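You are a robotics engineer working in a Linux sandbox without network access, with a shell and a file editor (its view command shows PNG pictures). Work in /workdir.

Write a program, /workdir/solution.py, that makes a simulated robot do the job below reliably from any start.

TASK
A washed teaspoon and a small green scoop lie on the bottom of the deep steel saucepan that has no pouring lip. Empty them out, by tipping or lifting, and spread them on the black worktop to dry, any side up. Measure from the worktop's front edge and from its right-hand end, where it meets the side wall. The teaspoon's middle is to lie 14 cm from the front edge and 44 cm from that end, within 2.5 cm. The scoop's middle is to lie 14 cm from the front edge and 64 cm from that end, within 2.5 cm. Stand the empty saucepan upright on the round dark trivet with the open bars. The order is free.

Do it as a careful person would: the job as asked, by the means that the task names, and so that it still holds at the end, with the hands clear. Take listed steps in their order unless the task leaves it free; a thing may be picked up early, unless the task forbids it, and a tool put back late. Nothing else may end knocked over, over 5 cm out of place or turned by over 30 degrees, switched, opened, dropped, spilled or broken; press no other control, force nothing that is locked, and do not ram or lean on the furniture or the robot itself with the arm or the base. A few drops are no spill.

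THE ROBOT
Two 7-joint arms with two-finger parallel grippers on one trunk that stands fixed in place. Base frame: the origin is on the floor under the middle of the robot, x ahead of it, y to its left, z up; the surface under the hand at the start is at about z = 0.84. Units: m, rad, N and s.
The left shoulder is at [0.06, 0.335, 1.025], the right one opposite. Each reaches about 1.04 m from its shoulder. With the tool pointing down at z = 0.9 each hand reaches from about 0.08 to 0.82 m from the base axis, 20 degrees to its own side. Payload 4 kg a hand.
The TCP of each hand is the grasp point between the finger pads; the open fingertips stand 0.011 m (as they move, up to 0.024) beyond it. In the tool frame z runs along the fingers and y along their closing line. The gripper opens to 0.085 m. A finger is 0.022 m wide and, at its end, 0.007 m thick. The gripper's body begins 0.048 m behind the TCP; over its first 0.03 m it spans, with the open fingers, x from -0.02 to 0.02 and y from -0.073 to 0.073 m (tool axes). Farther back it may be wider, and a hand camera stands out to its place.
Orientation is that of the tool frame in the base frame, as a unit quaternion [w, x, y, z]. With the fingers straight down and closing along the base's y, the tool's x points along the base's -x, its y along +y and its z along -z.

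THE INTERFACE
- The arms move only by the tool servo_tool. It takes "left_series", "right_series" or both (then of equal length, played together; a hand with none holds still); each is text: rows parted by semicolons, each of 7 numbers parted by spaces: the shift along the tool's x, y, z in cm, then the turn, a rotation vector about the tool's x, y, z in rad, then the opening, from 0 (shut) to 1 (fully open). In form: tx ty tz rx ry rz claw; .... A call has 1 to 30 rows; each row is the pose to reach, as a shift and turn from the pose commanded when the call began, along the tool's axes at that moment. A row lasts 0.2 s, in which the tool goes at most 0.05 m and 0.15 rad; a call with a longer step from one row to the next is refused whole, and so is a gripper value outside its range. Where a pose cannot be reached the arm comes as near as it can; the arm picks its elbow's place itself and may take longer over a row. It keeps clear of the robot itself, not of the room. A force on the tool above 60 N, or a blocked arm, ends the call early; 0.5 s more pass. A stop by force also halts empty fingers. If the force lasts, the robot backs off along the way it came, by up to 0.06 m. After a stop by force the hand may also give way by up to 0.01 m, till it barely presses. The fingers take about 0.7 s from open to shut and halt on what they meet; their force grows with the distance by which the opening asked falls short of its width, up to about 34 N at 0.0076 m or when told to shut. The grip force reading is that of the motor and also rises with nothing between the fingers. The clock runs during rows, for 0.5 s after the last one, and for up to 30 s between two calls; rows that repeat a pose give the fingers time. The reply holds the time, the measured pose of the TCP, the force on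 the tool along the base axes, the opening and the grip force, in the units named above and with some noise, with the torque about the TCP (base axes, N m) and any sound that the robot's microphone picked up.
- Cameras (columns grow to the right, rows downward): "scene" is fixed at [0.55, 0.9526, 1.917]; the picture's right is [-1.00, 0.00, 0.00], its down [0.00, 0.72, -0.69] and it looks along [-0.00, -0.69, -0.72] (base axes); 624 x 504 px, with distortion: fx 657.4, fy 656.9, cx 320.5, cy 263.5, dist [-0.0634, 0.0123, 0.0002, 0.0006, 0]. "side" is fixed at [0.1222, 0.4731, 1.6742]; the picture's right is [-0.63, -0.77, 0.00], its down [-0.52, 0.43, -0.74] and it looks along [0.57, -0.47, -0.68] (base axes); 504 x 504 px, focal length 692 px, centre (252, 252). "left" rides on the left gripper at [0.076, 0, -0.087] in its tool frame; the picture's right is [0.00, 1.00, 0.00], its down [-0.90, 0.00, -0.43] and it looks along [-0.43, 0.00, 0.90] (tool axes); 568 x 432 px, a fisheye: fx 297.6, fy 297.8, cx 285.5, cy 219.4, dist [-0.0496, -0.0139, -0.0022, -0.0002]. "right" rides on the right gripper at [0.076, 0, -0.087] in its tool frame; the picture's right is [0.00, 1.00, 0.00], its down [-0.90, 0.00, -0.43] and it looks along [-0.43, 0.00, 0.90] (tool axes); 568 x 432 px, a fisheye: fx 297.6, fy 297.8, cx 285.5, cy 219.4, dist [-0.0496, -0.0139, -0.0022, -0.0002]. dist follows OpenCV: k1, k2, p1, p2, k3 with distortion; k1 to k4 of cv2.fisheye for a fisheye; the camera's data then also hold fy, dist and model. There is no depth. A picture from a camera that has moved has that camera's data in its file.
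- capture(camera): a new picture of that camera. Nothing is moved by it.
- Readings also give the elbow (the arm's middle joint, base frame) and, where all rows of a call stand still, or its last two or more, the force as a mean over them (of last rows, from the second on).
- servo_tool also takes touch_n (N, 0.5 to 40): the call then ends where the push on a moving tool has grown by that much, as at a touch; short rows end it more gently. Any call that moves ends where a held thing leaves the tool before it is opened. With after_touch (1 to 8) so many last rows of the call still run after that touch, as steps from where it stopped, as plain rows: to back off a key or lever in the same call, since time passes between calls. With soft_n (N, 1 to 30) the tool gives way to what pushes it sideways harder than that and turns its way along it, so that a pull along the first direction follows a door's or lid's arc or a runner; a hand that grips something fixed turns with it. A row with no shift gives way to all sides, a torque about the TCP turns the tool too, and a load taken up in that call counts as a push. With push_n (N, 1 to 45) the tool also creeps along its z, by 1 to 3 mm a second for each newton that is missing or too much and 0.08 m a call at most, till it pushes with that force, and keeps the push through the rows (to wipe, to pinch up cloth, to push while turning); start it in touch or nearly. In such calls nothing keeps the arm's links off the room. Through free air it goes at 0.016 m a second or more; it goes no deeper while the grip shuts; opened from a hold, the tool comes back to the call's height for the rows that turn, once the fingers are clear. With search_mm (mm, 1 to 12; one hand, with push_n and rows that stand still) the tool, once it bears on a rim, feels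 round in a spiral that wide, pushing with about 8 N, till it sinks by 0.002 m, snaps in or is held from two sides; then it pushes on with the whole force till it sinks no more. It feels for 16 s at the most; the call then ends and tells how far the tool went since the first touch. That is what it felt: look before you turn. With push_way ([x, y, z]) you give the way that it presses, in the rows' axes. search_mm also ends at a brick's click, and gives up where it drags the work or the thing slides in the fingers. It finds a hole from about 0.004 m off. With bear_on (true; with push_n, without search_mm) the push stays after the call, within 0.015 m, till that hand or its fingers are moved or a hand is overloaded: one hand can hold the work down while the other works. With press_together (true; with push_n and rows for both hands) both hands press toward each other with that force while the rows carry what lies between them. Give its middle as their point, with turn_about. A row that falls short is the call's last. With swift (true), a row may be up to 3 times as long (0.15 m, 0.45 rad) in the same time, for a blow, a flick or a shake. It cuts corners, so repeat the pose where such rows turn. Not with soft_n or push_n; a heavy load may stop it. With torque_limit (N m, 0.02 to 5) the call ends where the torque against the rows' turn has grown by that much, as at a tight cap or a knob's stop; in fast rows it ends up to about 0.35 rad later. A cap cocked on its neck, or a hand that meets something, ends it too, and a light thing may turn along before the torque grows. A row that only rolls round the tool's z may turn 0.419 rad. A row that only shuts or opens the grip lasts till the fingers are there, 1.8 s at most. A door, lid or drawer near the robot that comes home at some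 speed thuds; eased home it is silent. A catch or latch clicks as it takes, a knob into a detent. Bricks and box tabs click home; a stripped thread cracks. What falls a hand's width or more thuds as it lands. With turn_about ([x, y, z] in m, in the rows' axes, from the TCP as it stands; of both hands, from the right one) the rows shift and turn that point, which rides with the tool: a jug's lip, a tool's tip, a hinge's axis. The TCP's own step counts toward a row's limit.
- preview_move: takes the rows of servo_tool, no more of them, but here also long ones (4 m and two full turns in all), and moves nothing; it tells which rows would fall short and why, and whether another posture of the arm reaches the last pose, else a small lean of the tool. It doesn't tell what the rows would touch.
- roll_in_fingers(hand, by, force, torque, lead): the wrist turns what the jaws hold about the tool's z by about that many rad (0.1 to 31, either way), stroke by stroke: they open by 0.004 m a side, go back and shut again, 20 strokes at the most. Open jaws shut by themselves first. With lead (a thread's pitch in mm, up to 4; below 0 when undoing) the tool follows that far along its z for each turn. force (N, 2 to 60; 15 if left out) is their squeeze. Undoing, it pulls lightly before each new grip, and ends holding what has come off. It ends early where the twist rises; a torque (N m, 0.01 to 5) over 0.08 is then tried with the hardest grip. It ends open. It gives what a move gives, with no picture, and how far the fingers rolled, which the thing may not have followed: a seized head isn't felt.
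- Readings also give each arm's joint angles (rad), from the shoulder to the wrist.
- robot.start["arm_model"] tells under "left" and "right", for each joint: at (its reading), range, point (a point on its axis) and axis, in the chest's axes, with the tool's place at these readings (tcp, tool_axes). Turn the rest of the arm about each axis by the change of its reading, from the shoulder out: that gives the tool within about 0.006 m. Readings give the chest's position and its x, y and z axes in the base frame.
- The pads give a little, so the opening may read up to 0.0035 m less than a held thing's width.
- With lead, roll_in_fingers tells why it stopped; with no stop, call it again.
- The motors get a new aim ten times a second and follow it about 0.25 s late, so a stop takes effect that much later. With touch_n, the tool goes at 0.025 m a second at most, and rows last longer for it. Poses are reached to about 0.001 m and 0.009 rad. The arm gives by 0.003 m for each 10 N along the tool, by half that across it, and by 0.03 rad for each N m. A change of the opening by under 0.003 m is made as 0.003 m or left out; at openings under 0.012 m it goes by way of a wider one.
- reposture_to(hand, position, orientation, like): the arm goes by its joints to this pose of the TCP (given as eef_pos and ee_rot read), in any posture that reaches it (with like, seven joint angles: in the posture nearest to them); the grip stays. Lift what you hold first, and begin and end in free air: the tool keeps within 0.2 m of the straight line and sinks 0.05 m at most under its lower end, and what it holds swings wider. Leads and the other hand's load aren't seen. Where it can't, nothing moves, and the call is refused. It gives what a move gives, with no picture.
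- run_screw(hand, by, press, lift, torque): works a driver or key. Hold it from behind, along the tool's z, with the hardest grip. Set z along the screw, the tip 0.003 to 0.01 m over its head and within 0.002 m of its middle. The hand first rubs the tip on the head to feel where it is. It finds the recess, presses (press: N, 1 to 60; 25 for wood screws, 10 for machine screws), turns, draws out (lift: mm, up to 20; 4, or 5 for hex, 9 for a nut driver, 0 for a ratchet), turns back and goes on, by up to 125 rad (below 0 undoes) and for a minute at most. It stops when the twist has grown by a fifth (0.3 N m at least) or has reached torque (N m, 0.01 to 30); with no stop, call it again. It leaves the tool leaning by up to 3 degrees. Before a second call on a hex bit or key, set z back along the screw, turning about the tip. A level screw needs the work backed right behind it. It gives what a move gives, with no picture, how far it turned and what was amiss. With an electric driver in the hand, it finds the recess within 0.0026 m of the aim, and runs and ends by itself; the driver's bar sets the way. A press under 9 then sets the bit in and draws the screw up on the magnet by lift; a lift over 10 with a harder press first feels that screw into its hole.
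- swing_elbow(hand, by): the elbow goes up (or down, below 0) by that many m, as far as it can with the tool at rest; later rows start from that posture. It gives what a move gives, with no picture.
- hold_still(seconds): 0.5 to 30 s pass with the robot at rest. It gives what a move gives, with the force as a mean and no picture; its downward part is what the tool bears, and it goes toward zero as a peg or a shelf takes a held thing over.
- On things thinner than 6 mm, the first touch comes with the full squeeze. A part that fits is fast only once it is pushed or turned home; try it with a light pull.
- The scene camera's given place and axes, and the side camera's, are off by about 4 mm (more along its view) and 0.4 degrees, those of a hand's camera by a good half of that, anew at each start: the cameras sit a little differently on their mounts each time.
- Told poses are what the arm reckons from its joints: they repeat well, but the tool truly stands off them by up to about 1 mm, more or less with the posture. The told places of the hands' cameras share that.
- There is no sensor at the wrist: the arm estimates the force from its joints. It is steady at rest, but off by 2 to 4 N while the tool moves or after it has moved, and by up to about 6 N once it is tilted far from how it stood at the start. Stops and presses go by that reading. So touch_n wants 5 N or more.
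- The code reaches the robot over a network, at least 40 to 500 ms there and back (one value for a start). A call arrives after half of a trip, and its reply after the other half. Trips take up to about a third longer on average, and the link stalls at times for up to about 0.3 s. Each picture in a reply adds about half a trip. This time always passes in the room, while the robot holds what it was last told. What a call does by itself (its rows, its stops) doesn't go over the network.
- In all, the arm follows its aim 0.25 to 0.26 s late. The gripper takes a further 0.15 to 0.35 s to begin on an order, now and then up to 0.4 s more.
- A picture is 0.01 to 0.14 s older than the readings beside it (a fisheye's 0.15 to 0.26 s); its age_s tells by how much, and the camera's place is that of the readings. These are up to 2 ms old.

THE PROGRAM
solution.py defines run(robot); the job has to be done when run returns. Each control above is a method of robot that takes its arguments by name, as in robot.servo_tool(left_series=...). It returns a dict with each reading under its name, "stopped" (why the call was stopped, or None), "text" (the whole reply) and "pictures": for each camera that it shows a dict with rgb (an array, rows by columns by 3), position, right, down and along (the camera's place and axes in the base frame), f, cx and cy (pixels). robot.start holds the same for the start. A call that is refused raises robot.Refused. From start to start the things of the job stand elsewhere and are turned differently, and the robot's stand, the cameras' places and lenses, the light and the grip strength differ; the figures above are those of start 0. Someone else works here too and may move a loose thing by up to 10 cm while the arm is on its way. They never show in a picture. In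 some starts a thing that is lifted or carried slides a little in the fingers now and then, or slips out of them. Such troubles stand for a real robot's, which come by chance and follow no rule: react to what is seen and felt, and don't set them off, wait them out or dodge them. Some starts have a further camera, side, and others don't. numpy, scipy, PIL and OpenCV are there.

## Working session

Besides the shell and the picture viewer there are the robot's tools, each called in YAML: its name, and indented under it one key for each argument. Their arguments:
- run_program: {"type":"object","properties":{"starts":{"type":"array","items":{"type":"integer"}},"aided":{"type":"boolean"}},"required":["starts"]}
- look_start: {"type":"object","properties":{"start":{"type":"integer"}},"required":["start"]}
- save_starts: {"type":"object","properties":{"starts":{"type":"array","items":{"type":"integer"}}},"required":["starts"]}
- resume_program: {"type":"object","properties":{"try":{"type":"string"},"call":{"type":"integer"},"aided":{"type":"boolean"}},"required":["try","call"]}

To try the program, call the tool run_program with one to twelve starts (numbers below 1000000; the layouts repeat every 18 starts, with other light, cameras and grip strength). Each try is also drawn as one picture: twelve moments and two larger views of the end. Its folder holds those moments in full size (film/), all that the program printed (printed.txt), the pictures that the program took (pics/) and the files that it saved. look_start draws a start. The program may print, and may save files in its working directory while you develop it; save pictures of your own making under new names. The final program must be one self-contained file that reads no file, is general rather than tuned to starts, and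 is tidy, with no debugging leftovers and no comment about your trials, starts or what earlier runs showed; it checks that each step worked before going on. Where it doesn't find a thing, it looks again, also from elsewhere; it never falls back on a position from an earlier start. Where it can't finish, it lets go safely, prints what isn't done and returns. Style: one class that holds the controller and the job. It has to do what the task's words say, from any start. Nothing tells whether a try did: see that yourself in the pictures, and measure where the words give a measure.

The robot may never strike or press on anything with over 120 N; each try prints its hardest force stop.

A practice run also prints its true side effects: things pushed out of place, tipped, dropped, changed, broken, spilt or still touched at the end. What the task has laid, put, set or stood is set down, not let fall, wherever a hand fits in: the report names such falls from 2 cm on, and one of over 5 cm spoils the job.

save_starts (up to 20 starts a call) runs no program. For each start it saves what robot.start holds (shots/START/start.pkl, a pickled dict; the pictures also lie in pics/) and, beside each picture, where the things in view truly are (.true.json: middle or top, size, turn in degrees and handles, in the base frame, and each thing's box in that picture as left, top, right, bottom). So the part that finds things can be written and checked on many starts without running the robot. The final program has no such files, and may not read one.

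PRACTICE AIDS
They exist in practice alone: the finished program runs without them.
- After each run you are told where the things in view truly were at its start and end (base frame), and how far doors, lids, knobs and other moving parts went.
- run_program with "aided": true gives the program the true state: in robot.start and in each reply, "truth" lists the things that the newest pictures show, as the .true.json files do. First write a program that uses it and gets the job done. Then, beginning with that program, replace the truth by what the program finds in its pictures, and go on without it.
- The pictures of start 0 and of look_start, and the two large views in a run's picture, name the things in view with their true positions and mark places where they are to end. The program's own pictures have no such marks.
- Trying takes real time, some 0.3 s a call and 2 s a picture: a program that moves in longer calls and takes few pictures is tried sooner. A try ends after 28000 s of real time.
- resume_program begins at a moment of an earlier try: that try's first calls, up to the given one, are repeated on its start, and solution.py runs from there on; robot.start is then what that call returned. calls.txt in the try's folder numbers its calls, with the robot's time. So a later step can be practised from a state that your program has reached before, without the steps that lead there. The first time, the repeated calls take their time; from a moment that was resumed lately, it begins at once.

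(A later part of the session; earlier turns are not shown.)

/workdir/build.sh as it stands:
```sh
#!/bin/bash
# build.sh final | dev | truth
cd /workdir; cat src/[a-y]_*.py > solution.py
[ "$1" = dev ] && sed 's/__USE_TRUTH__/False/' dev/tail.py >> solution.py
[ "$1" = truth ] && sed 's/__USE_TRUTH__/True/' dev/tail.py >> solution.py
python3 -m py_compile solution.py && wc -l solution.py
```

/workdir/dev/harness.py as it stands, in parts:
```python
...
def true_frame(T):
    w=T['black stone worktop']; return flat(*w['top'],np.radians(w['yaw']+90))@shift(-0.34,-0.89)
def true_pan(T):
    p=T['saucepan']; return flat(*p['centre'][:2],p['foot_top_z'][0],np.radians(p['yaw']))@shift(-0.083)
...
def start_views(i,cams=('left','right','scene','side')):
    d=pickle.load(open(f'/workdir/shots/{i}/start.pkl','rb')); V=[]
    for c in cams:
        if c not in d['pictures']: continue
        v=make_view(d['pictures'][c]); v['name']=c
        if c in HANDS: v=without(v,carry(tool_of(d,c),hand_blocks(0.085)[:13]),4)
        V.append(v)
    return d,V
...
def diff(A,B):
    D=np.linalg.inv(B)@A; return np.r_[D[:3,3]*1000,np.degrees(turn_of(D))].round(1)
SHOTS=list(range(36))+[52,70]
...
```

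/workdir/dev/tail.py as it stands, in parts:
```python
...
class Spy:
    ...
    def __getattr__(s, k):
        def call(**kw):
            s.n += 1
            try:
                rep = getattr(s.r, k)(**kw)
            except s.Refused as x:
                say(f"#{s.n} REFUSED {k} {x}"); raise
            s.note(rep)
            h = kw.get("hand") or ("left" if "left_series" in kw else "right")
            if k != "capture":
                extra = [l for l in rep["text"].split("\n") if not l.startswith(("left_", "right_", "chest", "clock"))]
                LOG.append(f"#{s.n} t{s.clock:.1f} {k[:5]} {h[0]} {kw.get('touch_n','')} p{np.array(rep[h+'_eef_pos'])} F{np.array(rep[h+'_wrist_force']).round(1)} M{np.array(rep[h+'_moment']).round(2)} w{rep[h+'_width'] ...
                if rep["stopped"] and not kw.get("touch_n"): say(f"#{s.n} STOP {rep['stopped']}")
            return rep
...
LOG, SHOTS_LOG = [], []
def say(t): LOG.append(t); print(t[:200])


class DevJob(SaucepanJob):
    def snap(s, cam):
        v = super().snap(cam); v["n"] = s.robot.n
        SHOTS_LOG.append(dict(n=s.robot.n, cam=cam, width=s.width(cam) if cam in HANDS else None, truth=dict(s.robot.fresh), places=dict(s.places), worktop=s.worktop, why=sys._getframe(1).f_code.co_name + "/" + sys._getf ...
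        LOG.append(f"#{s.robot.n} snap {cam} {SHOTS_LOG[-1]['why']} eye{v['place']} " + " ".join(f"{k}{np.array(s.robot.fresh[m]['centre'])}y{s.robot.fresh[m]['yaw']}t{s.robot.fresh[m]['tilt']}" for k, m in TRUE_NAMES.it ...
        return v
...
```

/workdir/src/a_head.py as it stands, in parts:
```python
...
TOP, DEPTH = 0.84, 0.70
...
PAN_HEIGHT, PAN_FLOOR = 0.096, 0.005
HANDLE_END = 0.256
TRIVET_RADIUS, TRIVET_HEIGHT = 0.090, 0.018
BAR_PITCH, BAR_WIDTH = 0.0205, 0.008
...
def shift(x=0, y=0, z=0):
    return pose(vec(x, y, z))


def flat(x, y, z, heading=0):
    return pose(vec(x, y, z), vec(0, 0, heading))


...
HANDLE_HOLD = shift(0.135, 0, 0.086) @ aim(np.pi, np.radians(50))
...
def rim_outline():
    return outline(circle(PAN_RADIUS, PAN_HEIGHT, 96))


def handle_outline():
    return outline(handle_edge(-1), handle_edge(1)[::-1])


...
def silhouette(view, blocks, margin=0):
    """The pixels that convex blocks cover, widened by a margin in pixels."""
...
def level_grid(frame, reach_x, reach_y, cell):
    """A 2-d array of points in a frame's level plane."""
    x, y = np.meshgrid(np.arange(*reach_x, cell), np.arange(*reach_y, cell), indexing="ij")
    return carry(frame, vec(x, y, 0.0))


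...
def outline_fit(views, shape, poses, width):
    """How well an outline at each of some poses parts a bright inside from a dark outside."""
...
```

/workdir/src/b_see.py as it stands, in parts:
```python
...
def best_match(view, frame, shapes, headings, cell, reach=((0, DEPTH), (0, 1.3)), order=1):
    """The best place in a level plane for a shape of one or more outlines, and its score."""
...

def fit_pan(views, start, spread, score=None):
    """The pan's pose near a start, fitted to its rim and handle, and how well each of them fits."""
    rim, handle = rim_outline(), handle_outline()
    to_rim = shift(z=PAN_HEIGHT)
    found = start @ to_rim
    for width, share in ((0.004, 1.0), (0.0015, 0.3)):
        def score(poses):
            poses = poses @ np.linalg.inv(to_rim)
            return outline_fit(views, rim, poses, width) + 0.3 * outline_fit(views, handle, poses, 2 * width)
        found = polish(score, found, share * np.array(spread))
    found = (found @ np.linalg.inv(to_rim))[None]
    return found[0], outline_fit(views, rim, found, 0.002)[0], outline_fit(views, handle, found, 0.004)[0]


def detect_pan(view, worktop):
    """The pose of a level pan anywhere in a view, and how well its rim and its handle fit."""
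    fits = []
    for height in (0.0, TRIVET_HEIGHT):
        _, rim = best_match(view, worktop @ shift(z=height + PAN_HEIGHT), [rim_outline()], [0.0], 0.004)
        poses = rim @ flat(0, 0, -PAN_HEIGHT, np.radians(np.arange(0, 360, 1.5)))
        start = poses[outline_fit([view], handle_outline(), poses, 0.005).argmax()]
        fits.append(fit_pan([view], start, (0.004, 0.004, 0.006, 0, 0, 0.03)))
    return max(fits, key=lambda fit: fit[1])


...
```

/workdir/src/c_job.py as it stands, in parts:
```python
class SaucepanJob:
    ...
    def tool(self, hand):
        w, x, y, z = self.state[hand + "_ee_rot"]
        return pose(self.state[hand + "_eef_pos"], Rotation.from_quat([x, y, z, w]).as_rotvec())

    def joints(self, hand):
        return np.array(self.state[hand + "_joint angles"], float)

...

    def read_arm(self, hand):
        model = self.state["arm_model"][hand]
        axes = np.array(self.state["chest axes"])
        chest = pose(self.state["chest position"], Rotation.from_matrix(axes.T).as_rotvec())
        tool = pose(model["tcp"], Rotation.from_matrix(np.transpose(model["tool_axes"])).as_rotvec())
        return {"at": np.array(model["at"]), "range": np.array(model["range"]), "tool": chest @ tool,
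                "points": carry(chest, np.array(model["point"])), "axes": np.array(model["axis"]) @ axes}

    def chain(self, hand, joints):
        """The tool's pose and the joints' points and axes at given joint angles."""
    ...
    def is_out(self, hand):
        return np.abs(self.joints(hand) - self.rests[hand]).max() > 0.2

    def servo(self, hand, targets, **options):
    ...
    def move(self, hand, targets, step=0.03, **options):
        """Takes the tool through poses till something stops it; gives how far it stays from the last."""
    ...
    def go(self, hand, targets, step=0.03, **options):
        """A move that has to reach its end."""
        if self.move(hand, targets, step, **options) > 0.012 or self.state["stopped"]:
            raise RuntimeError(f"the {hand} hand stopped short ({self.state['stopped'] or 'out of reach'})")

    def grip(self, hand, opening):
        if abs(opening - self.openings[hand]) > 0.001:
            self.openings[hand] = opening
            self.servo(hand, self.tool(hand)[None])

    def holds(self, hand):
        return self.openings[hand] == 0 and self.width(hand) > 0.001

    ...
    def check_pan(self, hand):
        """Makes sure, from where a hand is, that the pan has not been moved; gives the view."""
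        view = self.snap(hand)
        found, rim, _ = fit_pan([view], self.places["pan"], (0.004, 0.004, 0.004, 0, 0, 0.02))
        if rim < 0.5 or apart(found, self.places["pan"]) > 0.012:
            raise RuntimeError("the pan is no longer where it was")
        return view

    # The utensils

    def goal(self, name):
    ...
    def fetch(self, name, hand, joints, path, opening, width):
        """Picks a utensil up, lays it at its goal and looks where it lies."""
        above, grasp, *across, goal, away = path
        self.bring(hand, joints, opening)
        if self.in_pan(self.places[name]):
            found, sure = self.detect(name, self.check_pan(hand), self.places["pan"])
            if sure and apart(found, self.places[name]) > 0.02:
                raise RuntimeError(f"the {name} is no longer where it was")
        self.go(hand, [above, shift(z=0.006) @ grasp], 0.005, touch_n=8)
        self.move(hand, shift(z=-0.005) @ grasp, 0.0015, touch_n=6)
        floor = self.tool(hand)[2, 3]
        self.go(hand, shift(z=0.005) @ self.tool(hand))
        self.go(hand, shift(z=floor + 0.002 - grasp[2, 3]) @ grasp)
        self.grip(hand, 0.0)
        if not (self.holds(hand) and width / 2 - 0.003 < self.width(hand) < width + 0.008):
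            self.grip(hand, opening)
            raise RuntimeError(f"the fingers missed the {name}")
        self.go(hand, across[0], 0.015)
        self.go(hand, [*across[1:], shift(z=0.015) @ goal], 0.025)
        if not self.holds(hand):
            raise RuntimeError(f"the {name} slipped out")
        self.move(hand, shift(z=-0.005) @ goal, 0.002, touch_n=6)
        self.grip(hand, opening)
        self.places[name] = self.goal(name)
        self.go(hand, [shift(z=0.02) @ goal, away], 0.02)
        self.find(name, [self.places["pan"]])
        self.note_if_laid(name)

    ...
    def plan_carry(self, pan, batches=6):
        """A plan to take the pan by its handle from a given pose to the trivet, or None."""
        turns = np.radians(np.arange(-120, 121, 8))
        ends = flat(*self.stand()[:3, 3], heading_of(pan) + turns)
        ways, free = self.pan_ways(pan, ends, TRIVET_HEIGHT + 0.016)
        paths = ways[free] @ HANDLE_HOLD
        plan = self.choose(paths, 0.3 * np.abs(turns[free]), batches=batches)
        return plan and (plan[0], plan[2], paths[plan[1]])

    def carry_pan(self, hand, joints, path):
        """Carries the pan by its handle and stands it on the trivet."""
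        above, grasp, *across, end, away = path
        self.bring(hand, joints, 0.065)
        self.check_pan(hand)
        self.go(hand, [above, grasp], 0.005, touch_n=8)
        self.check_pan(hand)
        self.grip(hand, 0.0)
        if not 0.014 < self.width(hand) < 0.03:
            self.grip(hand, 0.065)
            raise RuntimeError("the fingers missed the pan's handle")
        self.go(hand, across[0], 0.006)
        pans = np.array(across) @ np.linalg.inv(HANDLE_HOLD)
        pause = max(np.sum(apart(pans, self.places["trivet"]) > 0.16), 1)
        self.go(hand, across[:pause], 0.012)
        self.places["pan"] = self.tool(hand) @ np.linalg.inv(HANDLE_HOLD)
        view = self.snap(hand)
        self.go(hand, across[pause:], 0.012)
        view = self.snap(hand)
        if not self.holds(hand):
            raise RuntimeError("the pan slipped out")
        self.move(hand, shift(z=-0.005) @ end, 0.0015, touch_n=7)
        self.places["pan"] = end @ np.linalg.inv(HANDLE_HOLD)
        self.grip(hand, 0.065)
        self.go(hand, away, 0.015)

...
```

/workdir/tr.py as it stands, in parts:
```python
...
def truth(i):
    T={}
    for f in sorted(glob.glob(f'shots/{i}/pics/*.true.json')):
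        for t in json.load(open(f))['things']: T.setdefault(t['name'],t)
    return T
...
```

View /tmp/m.png

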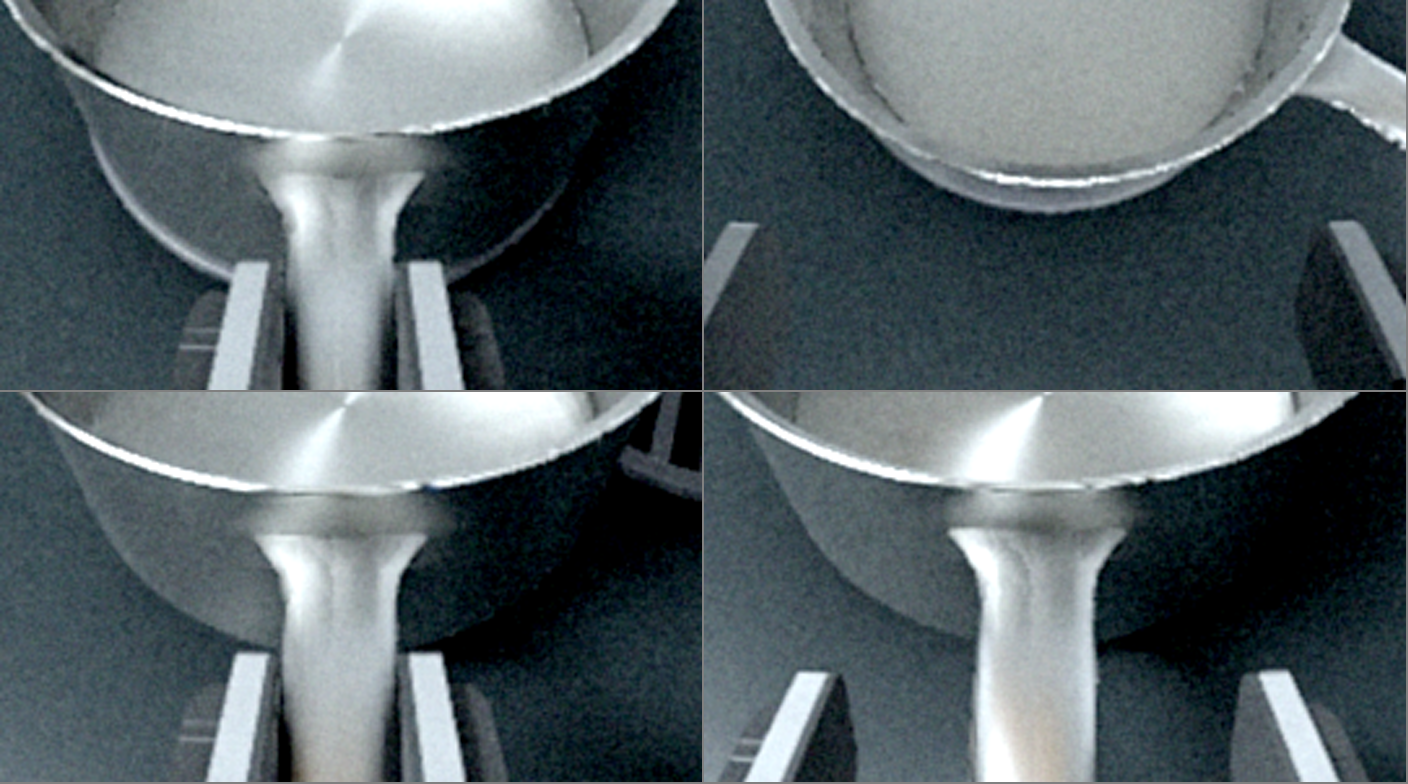

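```bash
cd /workdir; python3 - <<'E'
import re
def sub(f,a,b,n=1):
    s=open(f).read(); assert s.count(a)>=1,(f,a); open(f,'w').write(s.replace(a,b) if n==0 else s.replace(a,b,n))
A,B,C='src/a_head.py','src/b_see.py','src/c_job.py'
sub(A,'HANDLE_END = 0.256\n','PAN_WEIGHT = 5.5\nHANDLE_END = 0.256\n')
sub(B,'def fit_pan(views, start, spread, score=None):','def fit_pan(views, start, spread):')
sub(B,'''def detect_pan(view, worktop):
    """The pose of a level pan anywhere in a view, and how well its rim and its handle fit."""
    fits = []
    for height in (0.0, TRIVET_HEIGHT):
        _, rim = best_match(view, worktop @ shift(z=height + PAN_HEIGHT), [rim_outline()], [0.0], 0.004)
        poses = rim @ flat(0, 0, -PAN_HEIGHT, np.radians(np.arange(0, 360, 1.5)))
        start = poses[outline_fit([view], handle_outline(), poses, 0.005).argmax()]
        fits.append(fit_pan([view], start, (0.004, 0.004, 0.006, 0, 0, 0.03)))
    return max(fits, key=lambda fit: fit[1])
''','''def without_walls(view, worktop):
    """The view without the bright walls, against which steel doesn't stand out."""
    ground = level_grid(worktop, (-0.5, DEPTH), (0.0, 1.8), 0.0399)
    return {**view, "clear": view["clear"] & silhouette(view, [ground])}


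def detect_pan(view, worktop):
    """The pose of the pan anywhere in a view, and how well its rim and its handle fit."""
    view = without_walls(view, worktop)
    fits = []
    for height in (0.0, TRIVET_HEIGHT):
        _, rim = best_match(view, worktop @ shift(z=height + PAN_HEIGHT), [rim_outline()], [0.0], 0.004)
        poses = rim @ flat(0, 0, -PAN_HEIGHT, np.radians(np.arange(0, 360, 1.5)))
        start = poses[outline_fit([view], handle_outline(), poses, 0.005).argmax()]
        fits.append(fit_pan([view], start, (0.004, 0.004, 0.006, 0, 0, 0.03)))
    return max(fits, key=lambda fit: fit[1])
''')
sub(C,'''        return np.abs(self.joints(hand) - self.rests[hand]).max() > 0.2
''','''        return np.abs(self.tool(hand) - self.chain(hand, self.rests[hand])[0]).max() > 0.03
''')
sub(C,'''    def read_arm(self, hand):''','''    def upward_force(self, hand):
        return float(self.state[hand + "_wrist_force"][2])

    def read_arm(self, hand):''')
sub(C,'''    def carry_pan(self, hand, joints, path):''','''    def set_pan_down(self, hand, end):
        """Lowers the pan till it touches, and on till the hand no longer bears it."""
        if not self.holds(hand):
            raise RuntimeError("the pan slipped out")
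        hanging = self.upward_force(hand)
        self.move(hand, shift(z=-0.003) @ end, 0.002, touch_n=7)
        while self.upward_force(hand) < hanging + PAN_WEIGHT and self.tool(hand)[2, 3] > end[2, 3] - 0.004:
            self.go(hand, shift(z=-0.003) @ self.tool(hand))

    def carry_pan(self, hand, joints, path):''')
sub(C,'''        view = self.snap(hand)
        if not self.holds(hand):
            raise RuntimeError("the pan slipped out")
        self.move(hand, shift(z=-0.005) @ end, 0.0015, touch_n=7)
        self.places["pan"] = end @ np.linalg.inv(HANDLE_HOLD)
        self.grip(hand, 0.065)
        self.go(hand, away, 0.015)
''','''        view = self.snap(hand)
        self.set_pan_down(hand, end)
        self.places["pan"] = end @ np.linalg.inv(HANDLE_HOLD)
        self.grip(hand, 0.065)
        view = self.snap(hand)
        self.go(hand, away, 0.015)
        view = self.snap(hand)
''')
sub(C,'''        if not self.holds(hand):
            raise RuntimeError("the pan slipped out")
        self.move(hand, shift(z=-0.003) @ end, 0.002, touch_n=8)
''','''        self.set_pan_down(hand, end)
''')
sub(C,'TRIVET_HEIGHT + 0.016)','TRIVET_HEIGHT + 0.024)')
T='dev/tail.py'
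sub(T,'''if not l.startswith(("left_", "right_", "chest", "clock"))]''','''if not l.startswith(("left_", "right_", "chest", "clock", "left joints", "right joints", "stopped"))]''')
sub(T,'''{rep['stopped']} {extra}")''','''{(rep['stopped'] or '')[:70]} {extra or ''}")''')
sub(T,'''def say(t): LOG.append(t); print(t[:200])''','''def say(t): LOG.append("> " + t)''')
E
grep -n "def best_match" -A3 src/b_see.py | head -3; cat runs/011_start0/printed.txt | head -20; ./build.sh dev
python3 - <<'E'
exec(open('/workdir/dev/harness.py').read())
for i in SHOTS[:18]:
    T=truth(i); F=true_frame(T); d,V=start_views(i); out=[]
    for v in V:
        f,r,h=detect_pan(v,F); e=diff(f,true_pan(T)); out.append(f"{v['name'][:2]} {r:.2f} {h:.2f} e{np.linalg.norm(e[:2]):.0f},{e[2]:.0f},{e[5]:.0f}")
    print(i,' | '.join(out))
E
```

```text
72:def best_match(view, frame, shapes, headings, cell, reach=((0, DEPTH), (0, 1.3)), order=1):
73-    """The best place in a level plane for a shape of one or more outlines, and its score."""
74-    grid = level_grid(frame, *reach, cell)
#12 fetch teaspoon/l tilt6 ln-6 o25 w7 gap12
#30 fetch scoop/l tilt12 ln12 o46 w28 gap7
#48 turn/l at-170 tilt12 by-147 to[0.69 0.15]
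#63 carry/l by-24
#72 STOP stopped in row 6 (left hand): the held thing left the tool; the commanded pose is now the measured one
Looking again: the left hand stopped short (stopped in row 6 (left hand): the held thing left the tool; the commanded pose is now the measured one).
#80 carry/l by-24
All is in place.
1266 solution.py
0 le 0.95 0.08 e3,-2,127 | ri 0.27 0.19 e546,23,-20 | sc 0.91 0.74 e12,-4,-0 | si 0.73 0.88 e4,-8,-0
1 le 0.93 0.08 e5,-1,104 | ri 0.21 0.44 e518,6,180 | sc 0.95 0.93 e3,-6,-0 | si 0.90 0.81 e9,3,-0
2 le 0.52 0.12 e475,-2,17 | ri 0.24 0.31 e543,25,112 | sc 0.94 0.73 e2,-2,-0 | si 0.93 0.78 e6,2,-0
3 le 0.90 0.06 e6,3,169 | ri 0.26 0.20 e532,16,-35 | sc 0.91 0.69 e5,-0,-1 | si 0.86 0.58 e6,5,-0
4 le 0.54 0.11 e473,-1,34 | ri 0.30 0.13 e238,25,33 | sc 0.94 0.68 e3,-1,-0 | si 0.92 0.74 e4,-2,-0
5 le 0.82 0.08 e14,8,173 | ri 0.24 0.14 e544,28,-37 | sc 0.94 0.92 e6,1,-0 | si 0.90 0.88 e19,18,-0
6 le 0.25 0.16 e495,26,-37 | ri 0.41 0.09 e208,19,-158 | sc 0.92 0.85 e4,4,-0 | si 0.86 0.53 e9,-4,-0
7 le 0.88 0.12 e3,-2,103 | ri 0.23 0.24 e538,20,109 | sc 0.92 0.77 e5,-4,-0 | si 0.91 0.86 e11,6,-0
8 le 0.50 0.18 e476,1,19 | ri 0.25 0.29 e548,8,115 | sc 0.95 0.98 e13,-2,0 | si 0.90 0.61 e6,-3,-0
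9 le 0.93 0.08 e4,-2,102 | ri 0.30 0.35 e553,19,159 | sc 0.93 0.98 e4,-6,-0 | si 0.90 0.48 e3,-2,-2
10 le 0.58 0.13 e473,-3,18 | ri 0.34 0.47 e545,37,102 | sc 0.94 0.88 e7,-0,-0 | si 0.91 0.77 e8,-2,-1
11 le 0.91 0.08 e6,2,101 | ri 0.31 0.53 e553,28,104 | sc 0.93 0.81 e2,-4,-0 | si 0.86 0.49 e10,16,-1
12 le 0.29 0.22 e492,25,28 | ri 0.36 0.10 e233,16,20 | sc 0.94 0.72 e7,-6,-0 | si 0.86 0.66 e6,2,-0
13 le 0.93 0.33 e4,-6,-0 | ri 0.88 0.15 e4,-5,122 | sc 0.95 0.98 e10,0,0 | si 0.92 0.55 e2,1,-0
14 le 0.33 0.12 e491,17,21 | ri 0.20 0.34 e544,20,111 | sc 0.96 0.98 e7,-8,-0 | si 0.95 0.72 e4,2,-0
15 le 0.90 0.40 e3,-6,-126 | ri 0.38 0.41 e547,39,104 | sc 0.93 0.78 e9,-0,0 | si 0.96 0.98 e4,-11,0
16 le 0.86 0.18 e29,20,125 | ri 0.92 0.06 e3,-3,108 | sc 0.92 0.96 e4,6,-0 | si 0.95 0.99 e2,4,-0
17 le 0.91 0.09 e6,0,104 | ri 0.22 0.26 e543,-6,-36 | sc 0.91 0.82 e10,-6,-0 | si 0.94 0.69 e3,-2,-0
```

run_program:
  starts: [1,2,10,13,16]
  aided: true

```text
start 1: the program ran to its end; ended at 641 s after 312 calls; force stops 0; side effects: trivet was pushed out of place; picture: runs/012_start1/film.png
truly, at the start (base frame, m): teaspoon middle [0.76, 0.15, 0.852], turned -90.0 degrees; black stone worktop top [0.74, 0.4, 0.84], turned -90.0 degrees; measuring scoop middle [0.71, 0.176, 0.854], turned -90.0 degrees; saucepan middle [0.823, 0.15, 0.889], turned 0.0 degrees; trivet middle [0.991, -0.166, 0.849], turned -34.0 degrees; kettle plug middle [0.526, -0.457, 1.028], turned 180.0 degrees; dish cloth middle [0.503, -0.338, 0.843], its own corners [[0.419, -0.248, 0.843], [0.413, -0.417, 0.843], [0.582, -0.424, 0.844], [0.587, -0.255, 0.843]], 100% lying open; side wall socket switch middle [0.572, -0.467, 1.04], turned to 0.0 degrees (shut 0.0,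 open 10.0); jar lid middle [0.695, 0.408, 0.943], turned -90.0 degrees; kettle base middle [0.67, -0.365, 0.852], turned -28.0 degrees; milk powder jar middle [0.695, 0.408, 0.894], turned -90.0 degrees
truly, at the end (base frame, m): teaspoon middle [0.529, -0.05, 0.847], turned -115.0 degrees; black stone worktop top [0.74, 0.4, 0.84], turned -90.0 degrees; measuring scoop middle [0.53, 0.15, 0.849], turned 135.0 degrees; saucepan middle [0.911, -0.12, 0.889], turned 162.0 degrees; trivet middle [1.01, -0.321, 0.849], turned -33.0 degrees; kettle plug middle [0.526, -0.457, 1.028], turned 180.0 degrees; side wall socket switch middle [0.572, -0.467, 1.04], turned to 0.0 degrees (shut 0.0, open 10.0); dish cloth middle [0.503, -0.338, 0.843], its own corners [[0.419, -0.248, 0.843], [0.413, -0.417, 0.843], [0.582, -0.424, 0.844], [0.587, -0.255, 0.843]], 100% lying open; kettle base middle [0.67, -0.365, 0.852], turned -28.0 degrees; jar lid middle [0.695, 0.408, 0.943], turned -90.0 degrees; kettle cord middle [0.684, -0.459, 0.864]
truly, parts that move: side wall socket switch turns from 0 (shut) to 10 (open) degrees: 0 at the start, 0 to 0 on the way, 0 at the end; top drawer slides from 0 (shut) to 567 (open) mm: 0 at the start, 0 to 0 on the way, 0 at the end; second drawer slides from 0 (shut) to 567 (open) mm: 0 at the start, 0 to 0 on the way, 0 at the end; left food cupboard door turns from 0 (shut) to 108 (open) degrees: 0 at the start, 0 to 0 on the way, 0 at the end
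Looking again: the left hand stopped short (out of reach).
Looking again: the pan is no longer where it was.
Looking again: the pan is no longer where it was.
Looking again: the pan is no longer where it was.
Looking again: the pan is no longer where it was.
Looking again: the pan is no longer where it was.
Looking again: the pan is no longer where it was.
Looking again: the pan is no longer where it was.
Looking again: the pan is no longer where it was.
Looking again: the pan is no longer where it was.
Looking again: the pan is no longer where it was.
Looking again: the pan is no longer where it was.
Looking again: the pan is no longer where it was.
Looking again: the pan is no longer where it was.
Looking again: the pan is no longer where it was.
Looking again: the pan is no longer where it was.
Looking again: the pan is no longer where it was.
Looking again: the pan is no longer where it was.
Looking again: the pan is no longer where it was.
Looking again: the pan is no longer where it was.
Looking again: the pan is no longer where it was.
Not in place: the pan.

start 2: the program ran to its end; ended at 318 s after 127 calls; force stops 0; side effects: none; picture: runs/012_start2/film.png
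truly, at the start (base frame, m): teaspoon middle [0.76, 0.1, 0.852], turned -90.0 degrees; black stone worktop top [0.74, 0.35, 0.84], turned -90.0 degrees; measuring scoop middle [0.71, 0.126, 0.854], turned -90.0 degrees; saucepan middle [0.823, 0.1, 0.889], turned 0.0 degrees; trivet middle [0.992, -0.262, 0.849], turned 172.0 degrees; kettle plug middle [0.526, -0.507, 1.028], turned 180.0 degrees; dish cloth middle [0.503, -0.388, 0.843], its own corners [[0.419, -0.298, 0.843], [0.413, -0.467, 0.843], [0.582, -0.474, 0.844], [0.587, -0.305, 0.843]], 100% lying open; jar lid middle [0.695, 0.358, 0.943], turned -90.0 degrees; side wall socket switch middle [0.572, -0.517, 1.04], turned to 0.0 degrees (shut 0.0, open 10.0); milk powder jar middle [0.695, 0.358, 0.894], turned -90.0 degrees; kettle base middle [0.67, -0.415, 0.852], turned -28.0 degrees
truly, at the end (base frame, m): teaspoon middle [0.537, -0.1, 0.847], turned -95.0 degrees; black stone worktop top [0.74, 0.35, 0.84], turned -90.0 degrees; measuring scoop middle [0.53, 0.098, 0.849], turned 94.0 degrees; saucepan middle [0.902, -0.267, 0.907], turned -174.0 degrees; trivet middle [0.992, -0.262, 0.849], turned 172.0 degrees; kettle plug middle [0.526, -0.507, 1.028], turned 180.0 degrees; side wall socket switch middle [0.572, -0.517, 1.04], turned to 0.0 degrees (shut 0.0, open 10.0); dish cloth middle [0.503, -0.388, 0.843], its own corners [[0.419, -0.298, 0.843], [0.413, -0.467, 0.843], [0.582, -0.474, 0.844], [0.587, -0.305, 0.843]], 100% lying open; kettle base middle [0.67, -0.415, 0.852], turned -28.0 degrees; jar lid middle [0.695, 0.358, 0.943], turned -90.0 degrees; kettle cord middle [0.684, -0.509, 0.864]
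truly, parts that move: side wall socket switch turns from 0 (shut) to 10 (open) degrees: 0 at the start, 0 to 0 on the way, 0 at the end; top drawer slides from 0 (shut) to 567 (open) mm: 0 at the start, 0 to 0 on the way, 0 at the end; second drawer slides from 0 (shut) to 567 (open) mm: 0 at the start, 0 to 0 on the way, 0 at the end; left food cupboard door turns from 0 (shut) to 108 (open) degrees: 0 at the start, 0 to 0 on the way, 0 at the end
Looking again: the fingers missed the teaspoon.
Looking again: the fingers missed the teaspoon.
Looking again: the left hand stopped short (stopped in row 23 (left hand): the force on the tool changed by as much as was asked; the commanded pose now lies on the row's line, as far along as the tool got).
All is in place.

start 10: the program ran to its end; ended at 237 s after 90 calls; force stops 0; side effects: none; picture: runs/012_start10/film.png
truly, at the start (base frame, m): teaspoon middle [0.71, 0.15, 0.852], turned -90.0 degrees; black stone worktop top [0.69, 0.4, 0.84], turned -90.0 degrees; measuring scoop middle [0.66, 0.176, 0.854], turned -90.0 degrees; saucepan middle [0.773, 0.15, 0.889], turned 0.0 degrees; trivet middle [0.96, -0.186, 0.849], turned -3.0 degrees; kettle plug middle [0.476, -0.457, 1.028], turned 180.0 degrees; dish cloth middle [0.453, -0.338, 0.843], its own corners [[0.369, -0.248, 0.843], [0.363, -0.417, 0.843], [0.532, -0.424, 0.844], [0.537, -0.255, 0.843]], 100% lying open; side wall socket switch middle [0.522, -0.467, 1.04], turned to 0.0 degrees (shut 0.0, open 10.0); jar lid middle [0.645, 0.408, 0.943], turned -90.0 degrees; kettle base middle [0.62, -0.365, 0.852], turned -28.0 degrees; milk powder jar middle [0.645, 0.408, 0.894], turned -90.0 degrees; kettle cord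 middle [0.634, -0.459, 0.864]
truly, at the end (base frame, m): teaspoon middle [0.49, -0.044, 0.847], turned -88.0 degrees; black stone worktop top [0.69, 0.4, 0.84], turned -90.0 degrees; measuring scoop middle [0.494, 0.155, 0.849], turned -94.0 degrees; saucepan middle [0.873, -0.162, 0.907], turned 163.0 degrees; trivet middle [0.96, -0.186, 0.849], turned -3.0 degrees; kettle plug middle [0.476, -0.457, 1.028], turned 180.0 degrees; side wall socket switch middle [0.522, -0.467, 1.04], turned to 0.0 degrees (shut 0.0, open 10.0); dish cloth middle [0.453, -0.338, 0.843], its own corners [[0.369, -0.248, 0.843], [0.363, -0.417, 0.843], [0.532, -0.424, 0.844], [0.537, -0.255, 0.843]], 100% lying open; jar lid middle [0.645, 0.408, 0.943], turned -90.0 degrees; kettle base middle [0.62, -0.365, 0.852], turned -28.0 degrees; kettle cord middle [0.634, -0.459, 0.864]; milk powder jar middle [0.645, 0.408, 0.894], turned -90.0 degrees
truly, parts that move: side wall socket switch turns from 0 (shut) to 10 (open) degrees: 0 at the start, 0 to 0 on the way, 0 at the end; top drawer slides from 0 (shut) to 567 (open) mm: 0 at the start, 0 to 0 on the way, 0 at the end; left food cupboard door turns from 0 (shut) to 108 (open) degrees: 0 at the start, 0 to 0 on the way, 0 at the end; second drawer slides from 0 (shut) to 567 (open) mm: 0 at the start, 0 to 0 on the way, 0 at the end
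All is in place.

start 13: the program ran to its end; ended at 224 s after 94 calls; force stops 0; side effects: none; picture: runs/012_start13/film.png
truly, at the start (base frame, m): teaspoon middle [0.61, 0.1, 0.852], turned -90.0 degrees; black stone worktop top [0.59, 0.35, 0.84], turned -90.0 degrees; measuring scoop middle [0.56, 0.126, 0.854], turned -90.0 degrees; saucepan middle [0.673, 0.1, 0.889], turned 0.0 degrees; trivet middle [0.844, -0.135, 0.849], turned -167.0 degrees; dish cloth middle [0.353, -0.388, 0.843], its own corners [[0.269, -0.298, 0.843], [0.263, -0.466, 0.843], [0.432, -0.474, 0.844], [0.437, -0.305, 0.843]], 100% lying open; jar lid middle [0.545, 0.358, 0.943], turned -90.0 degrees; kettle base middle [0.52, -0.415, 0.852], turned -28.0 degrees; kettle plug middle [0.376, -0.507, 1.028], turned 180.0 degrees; side wall socket switch middle [0.422, -0.517, 1.04], turned to 0.0 degrees (shut 0.0, open 10.0); milk powder jar middle [0.545, 0.358, 0.894], turned -90.0 degrees
truly, at the end (base frame, m): teaspoon middle [0.38, -0.098, 0.847], turned -112.0 degrees; black stone worktop top [0.59, 0.35, 0.84], turned -90.0 degrees; measuring scoop middle [0.389, 0.102, 0.849], turned -90.0 degrees; saucepan middle [0.764, -0.135, 0.907], turned 180.0 degrees; trivet middle [0.844, -0.135, 0.849], turned -167.0 degrees; kettle plug middle [0.376, -0.507, 1.028], turned 180.0 degrees; side wall socket switch middle [0.422, -0.517, 1.04], turned to 0.0 degrees (shut 0.0, open 10.0); dish cloth middle [0.353, -0.388, 0.843], its own corners [[0.269, -0.298, 0.843], [0.263, -0.466, 0.843], [0.432, -0.474, 0.844], [0.437, -0.305, 0.843]], 100% lying open; jar lid middle [0.545, 0.358, 0.943], turned -90.0 degrees; kettle base middle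 [0.52, -0.415, 0.852], turned -28.0 degrees; kettle cord middle [0.534, -0.509, 0.864]; milk powder jar middle [0.545, 0.358, 0.894], turned -90.0 degrees
truly, parts that move: side wall socket switch turns from 0 (shut) to 10 (open) degrees: 0 at the start, 0 to 0 on the way, 0 at the end; top drawer slides from 0 (shut) to 567 (open) mm: 0 at the start, 0 to 0 on the way, 0 at the end; second drawer slides from 0 (shut) to 567 (open) mm: 0 at the start, 0 to 0 on the way, 0 at the end; left food cupboard door turns from 0 (shut) to 108 (open) degrees: 0 at the start, 0 to 0 on the way, 0 at the end
All is in place.

start 16: the program ran to its end; ended at 258 s after 106 calls; force stops 0; side effects: none; picture: runs/012_start16/film.png
truly, at the start (base frame, m): teaspoon middle [0.679, -0.467, 0.852], turned -135.0 degrees; black stone worktop top [0.841, -0.276, 0.84], turned -135.0 degrees; measuring scoop middle [0.662, -0.413, 0.854], turned -135.0 degrees; saucepan middle [0.724, -0.511, 0.889], turned -45.0 degrees; trivet middle [0.567, -0.863, 0.849], turned 132.0 degrees; dish cloth middle [0.152, -0.63, 0.843], its own corners [[0.156, -0.507, 0.843], [0.033, -0.622, 0.843], [0.147, -0.747, 0.844], [0.27, -0.631, 0.843]], 100% lying open; kettle plug middle [0.084, -0.73, 1.028], turned 135.0 degrees; side wall socket switch middle [0.11, -0.77, 1.04], turned to 0.0 degrees (shut 0.0, open 10.0); kettle base middle [0.251, -0.767, 0.852], turned -73.0 degrees
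truly, at the end (base frame, m): teaspoon middle [0.388, -0.447, 0.847], turned -136.0 degrees; black stone worktop top [0.841, -0.276, 0.84], turned -135.0 degrees; measuring scoop middle [0.52, -0.308, 0.849], turned -116.0 degrees; saucepan middle [0.504, -0.804, 0.907], turned 138.0 degrees; trivet middle [0.567, -0.863, 0.849], turned 132.0 degrees; kettle plug middle [0.084, -0.73, 1.028], turned 135.0 degrees; side wall socket switch middle [0.11, -0.77, 1.04], turned to 0.0 degrees (shut 0.0, open 10.0); dish cloth middle [0.152, -0.63, 0.843], its own corners [[0.156, -0.507, 0.843], [0.033, -0.622, 0.843], [0.147, -0.747, 0.844], [0.27, -0.631, 0.843]], 100% lying open; kettle base middle [0.251, -0.767, 0.852], turned -73.0 degrees
truly, parts that move: side wall socket switch turns from 0 (shut) to 10 (open) degrees: 0 at the start, 0 to 0 on the way, 0 at the end; top drawer slides from 0 (shut) to 567 (open) mm: 0 at the start, 0 to 0 on the way, 0 at the end; left food cupboard door turns from 0 (shut) to 108 (open) degrees: 0 at the start, 0 to 0 on the way, 0 at the end; second drawer slides from 0 (shut) to 567 (open) mm: 0 at the start, 0 to 0 on the way, 0 at the end
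Looking again: the fingers missed the scoop.
All is in place.
```

```bash
cd /workdir; cat > dev/lg.py <<'E'
import sys,re
# lg.py run [from to] : compact log
f=f'/workdir/runs/{sys.argv[1]}/log.txt'; a,b=(int(sys.argv[2]),int(sys.argv[3])) if len(sys.argv)>3 else (None,None)
n=0
for l in open(f):
    l=l.rstrip(); m=re.match(r'(> )?#(\d+)',l)
    if m: n=int(m.group(2))
    l=re.sub(r'\s+',' ',l).replace('[ ','[').replace(' ]',']')
    if a is None:
        if l.startswith(('>','LET')): print(l[:150])
        elif l.startswith(' detect') and '#None' not in l: print(re.sub(r'\[[^\]]*\] sure','',l,1)[7:],end=';')
    elif a<=n<=b: print(l[:250])
print()
E
python3 dev/lg.py 012_start1 | head -24; grep -n "carry/" runs/012_start1/log.txt | head -2
```

```text
 trivet #5  True err [-3. 3. 0. 178.]; pan #7  True err [0. 4. -5. 0.]; teaspoon #7  True err [2. -4. -5. -3.]; scoop #7  True err [6. -0. -5. -0.];> #7 fetch teaspoon/l tilt12 ln-12 o25 w7 gap11
 teaspoon #11  True err [4. -3. -5. 0.]; teaspoon #24  True err [1. -0. 0. 3.]; pan #26  True err [1. 1. -7. -0.]; scoop #26  True err [1. -0. -7. 0.];> #26 turn/l at-170 tilt12 by-133 to[0.741 0.151]
 pan #42  True err [-2. -1. -7. 0.]; scoop #42  True err [0. 4. -7. -1.];> #42 fetch scoop/l tilt19 ln-18 o46 w28 gap13
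 scoop #45  True err [-3. 6. -7. -1.]; scoop #58  True err [-1. 2. 0. 0.]; pan #60  True err [-2. -1. -6. 0.];> #60 carry/l by-72
LET GO the left hand stopped short (out of reach)
 pan #84  True err [-2. -3. -5. -1.];> #84 carry/r by0
LET GO the pan is no longer where it was
 pan #95  True err [-2. -3. -5. -0.];> #95 carry/r by8
LET GO the pan is no longer where it was
 pan #108  True err [-0. -5. -5. -0.];> #108 carry/r by8
LET GO the pan is no longer where it was
 pan #119  True err [-2. -3. -5. -0.];> #119 carry/r by24
LET GO the pan is no longer where it was
 pan #132  True err [-0. -4. -5. -0.];> #132 carry/r by8
LET GO the pan is no longer where it was
 pan #143  True err [-2. -3. -5. -0.];> #143 carry/r by8
LET GO the pan is no longer where it was
 pan #154  True err [-2. -3. -5. -1.];> #154 carry/r by0
LET GO the pan is no longer where it was
 pan #165  True err [-2. -4. -5. -0.];> #165 carry/r by24
LET GO the pan is no longer where it was
 pan #176  True err [-2. -3. -5. -0.];> #176 carry/r by0
LET GO the pan is no longer where it was
 pan #187  True err [-2. -3. -5. -0.];> #187 carry/r by0
85:> #60 carry/l by-72
112:> #84 carry/r by0/workdir/dev/lg.py:11: DeprecationWarning: 'count' is passed as positional argument
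  elif l.startswith(' detect') and '#None' not in l: print(re.sub(r'\[[^\]]*\] sure','',l,1)[7:],end=';')
```

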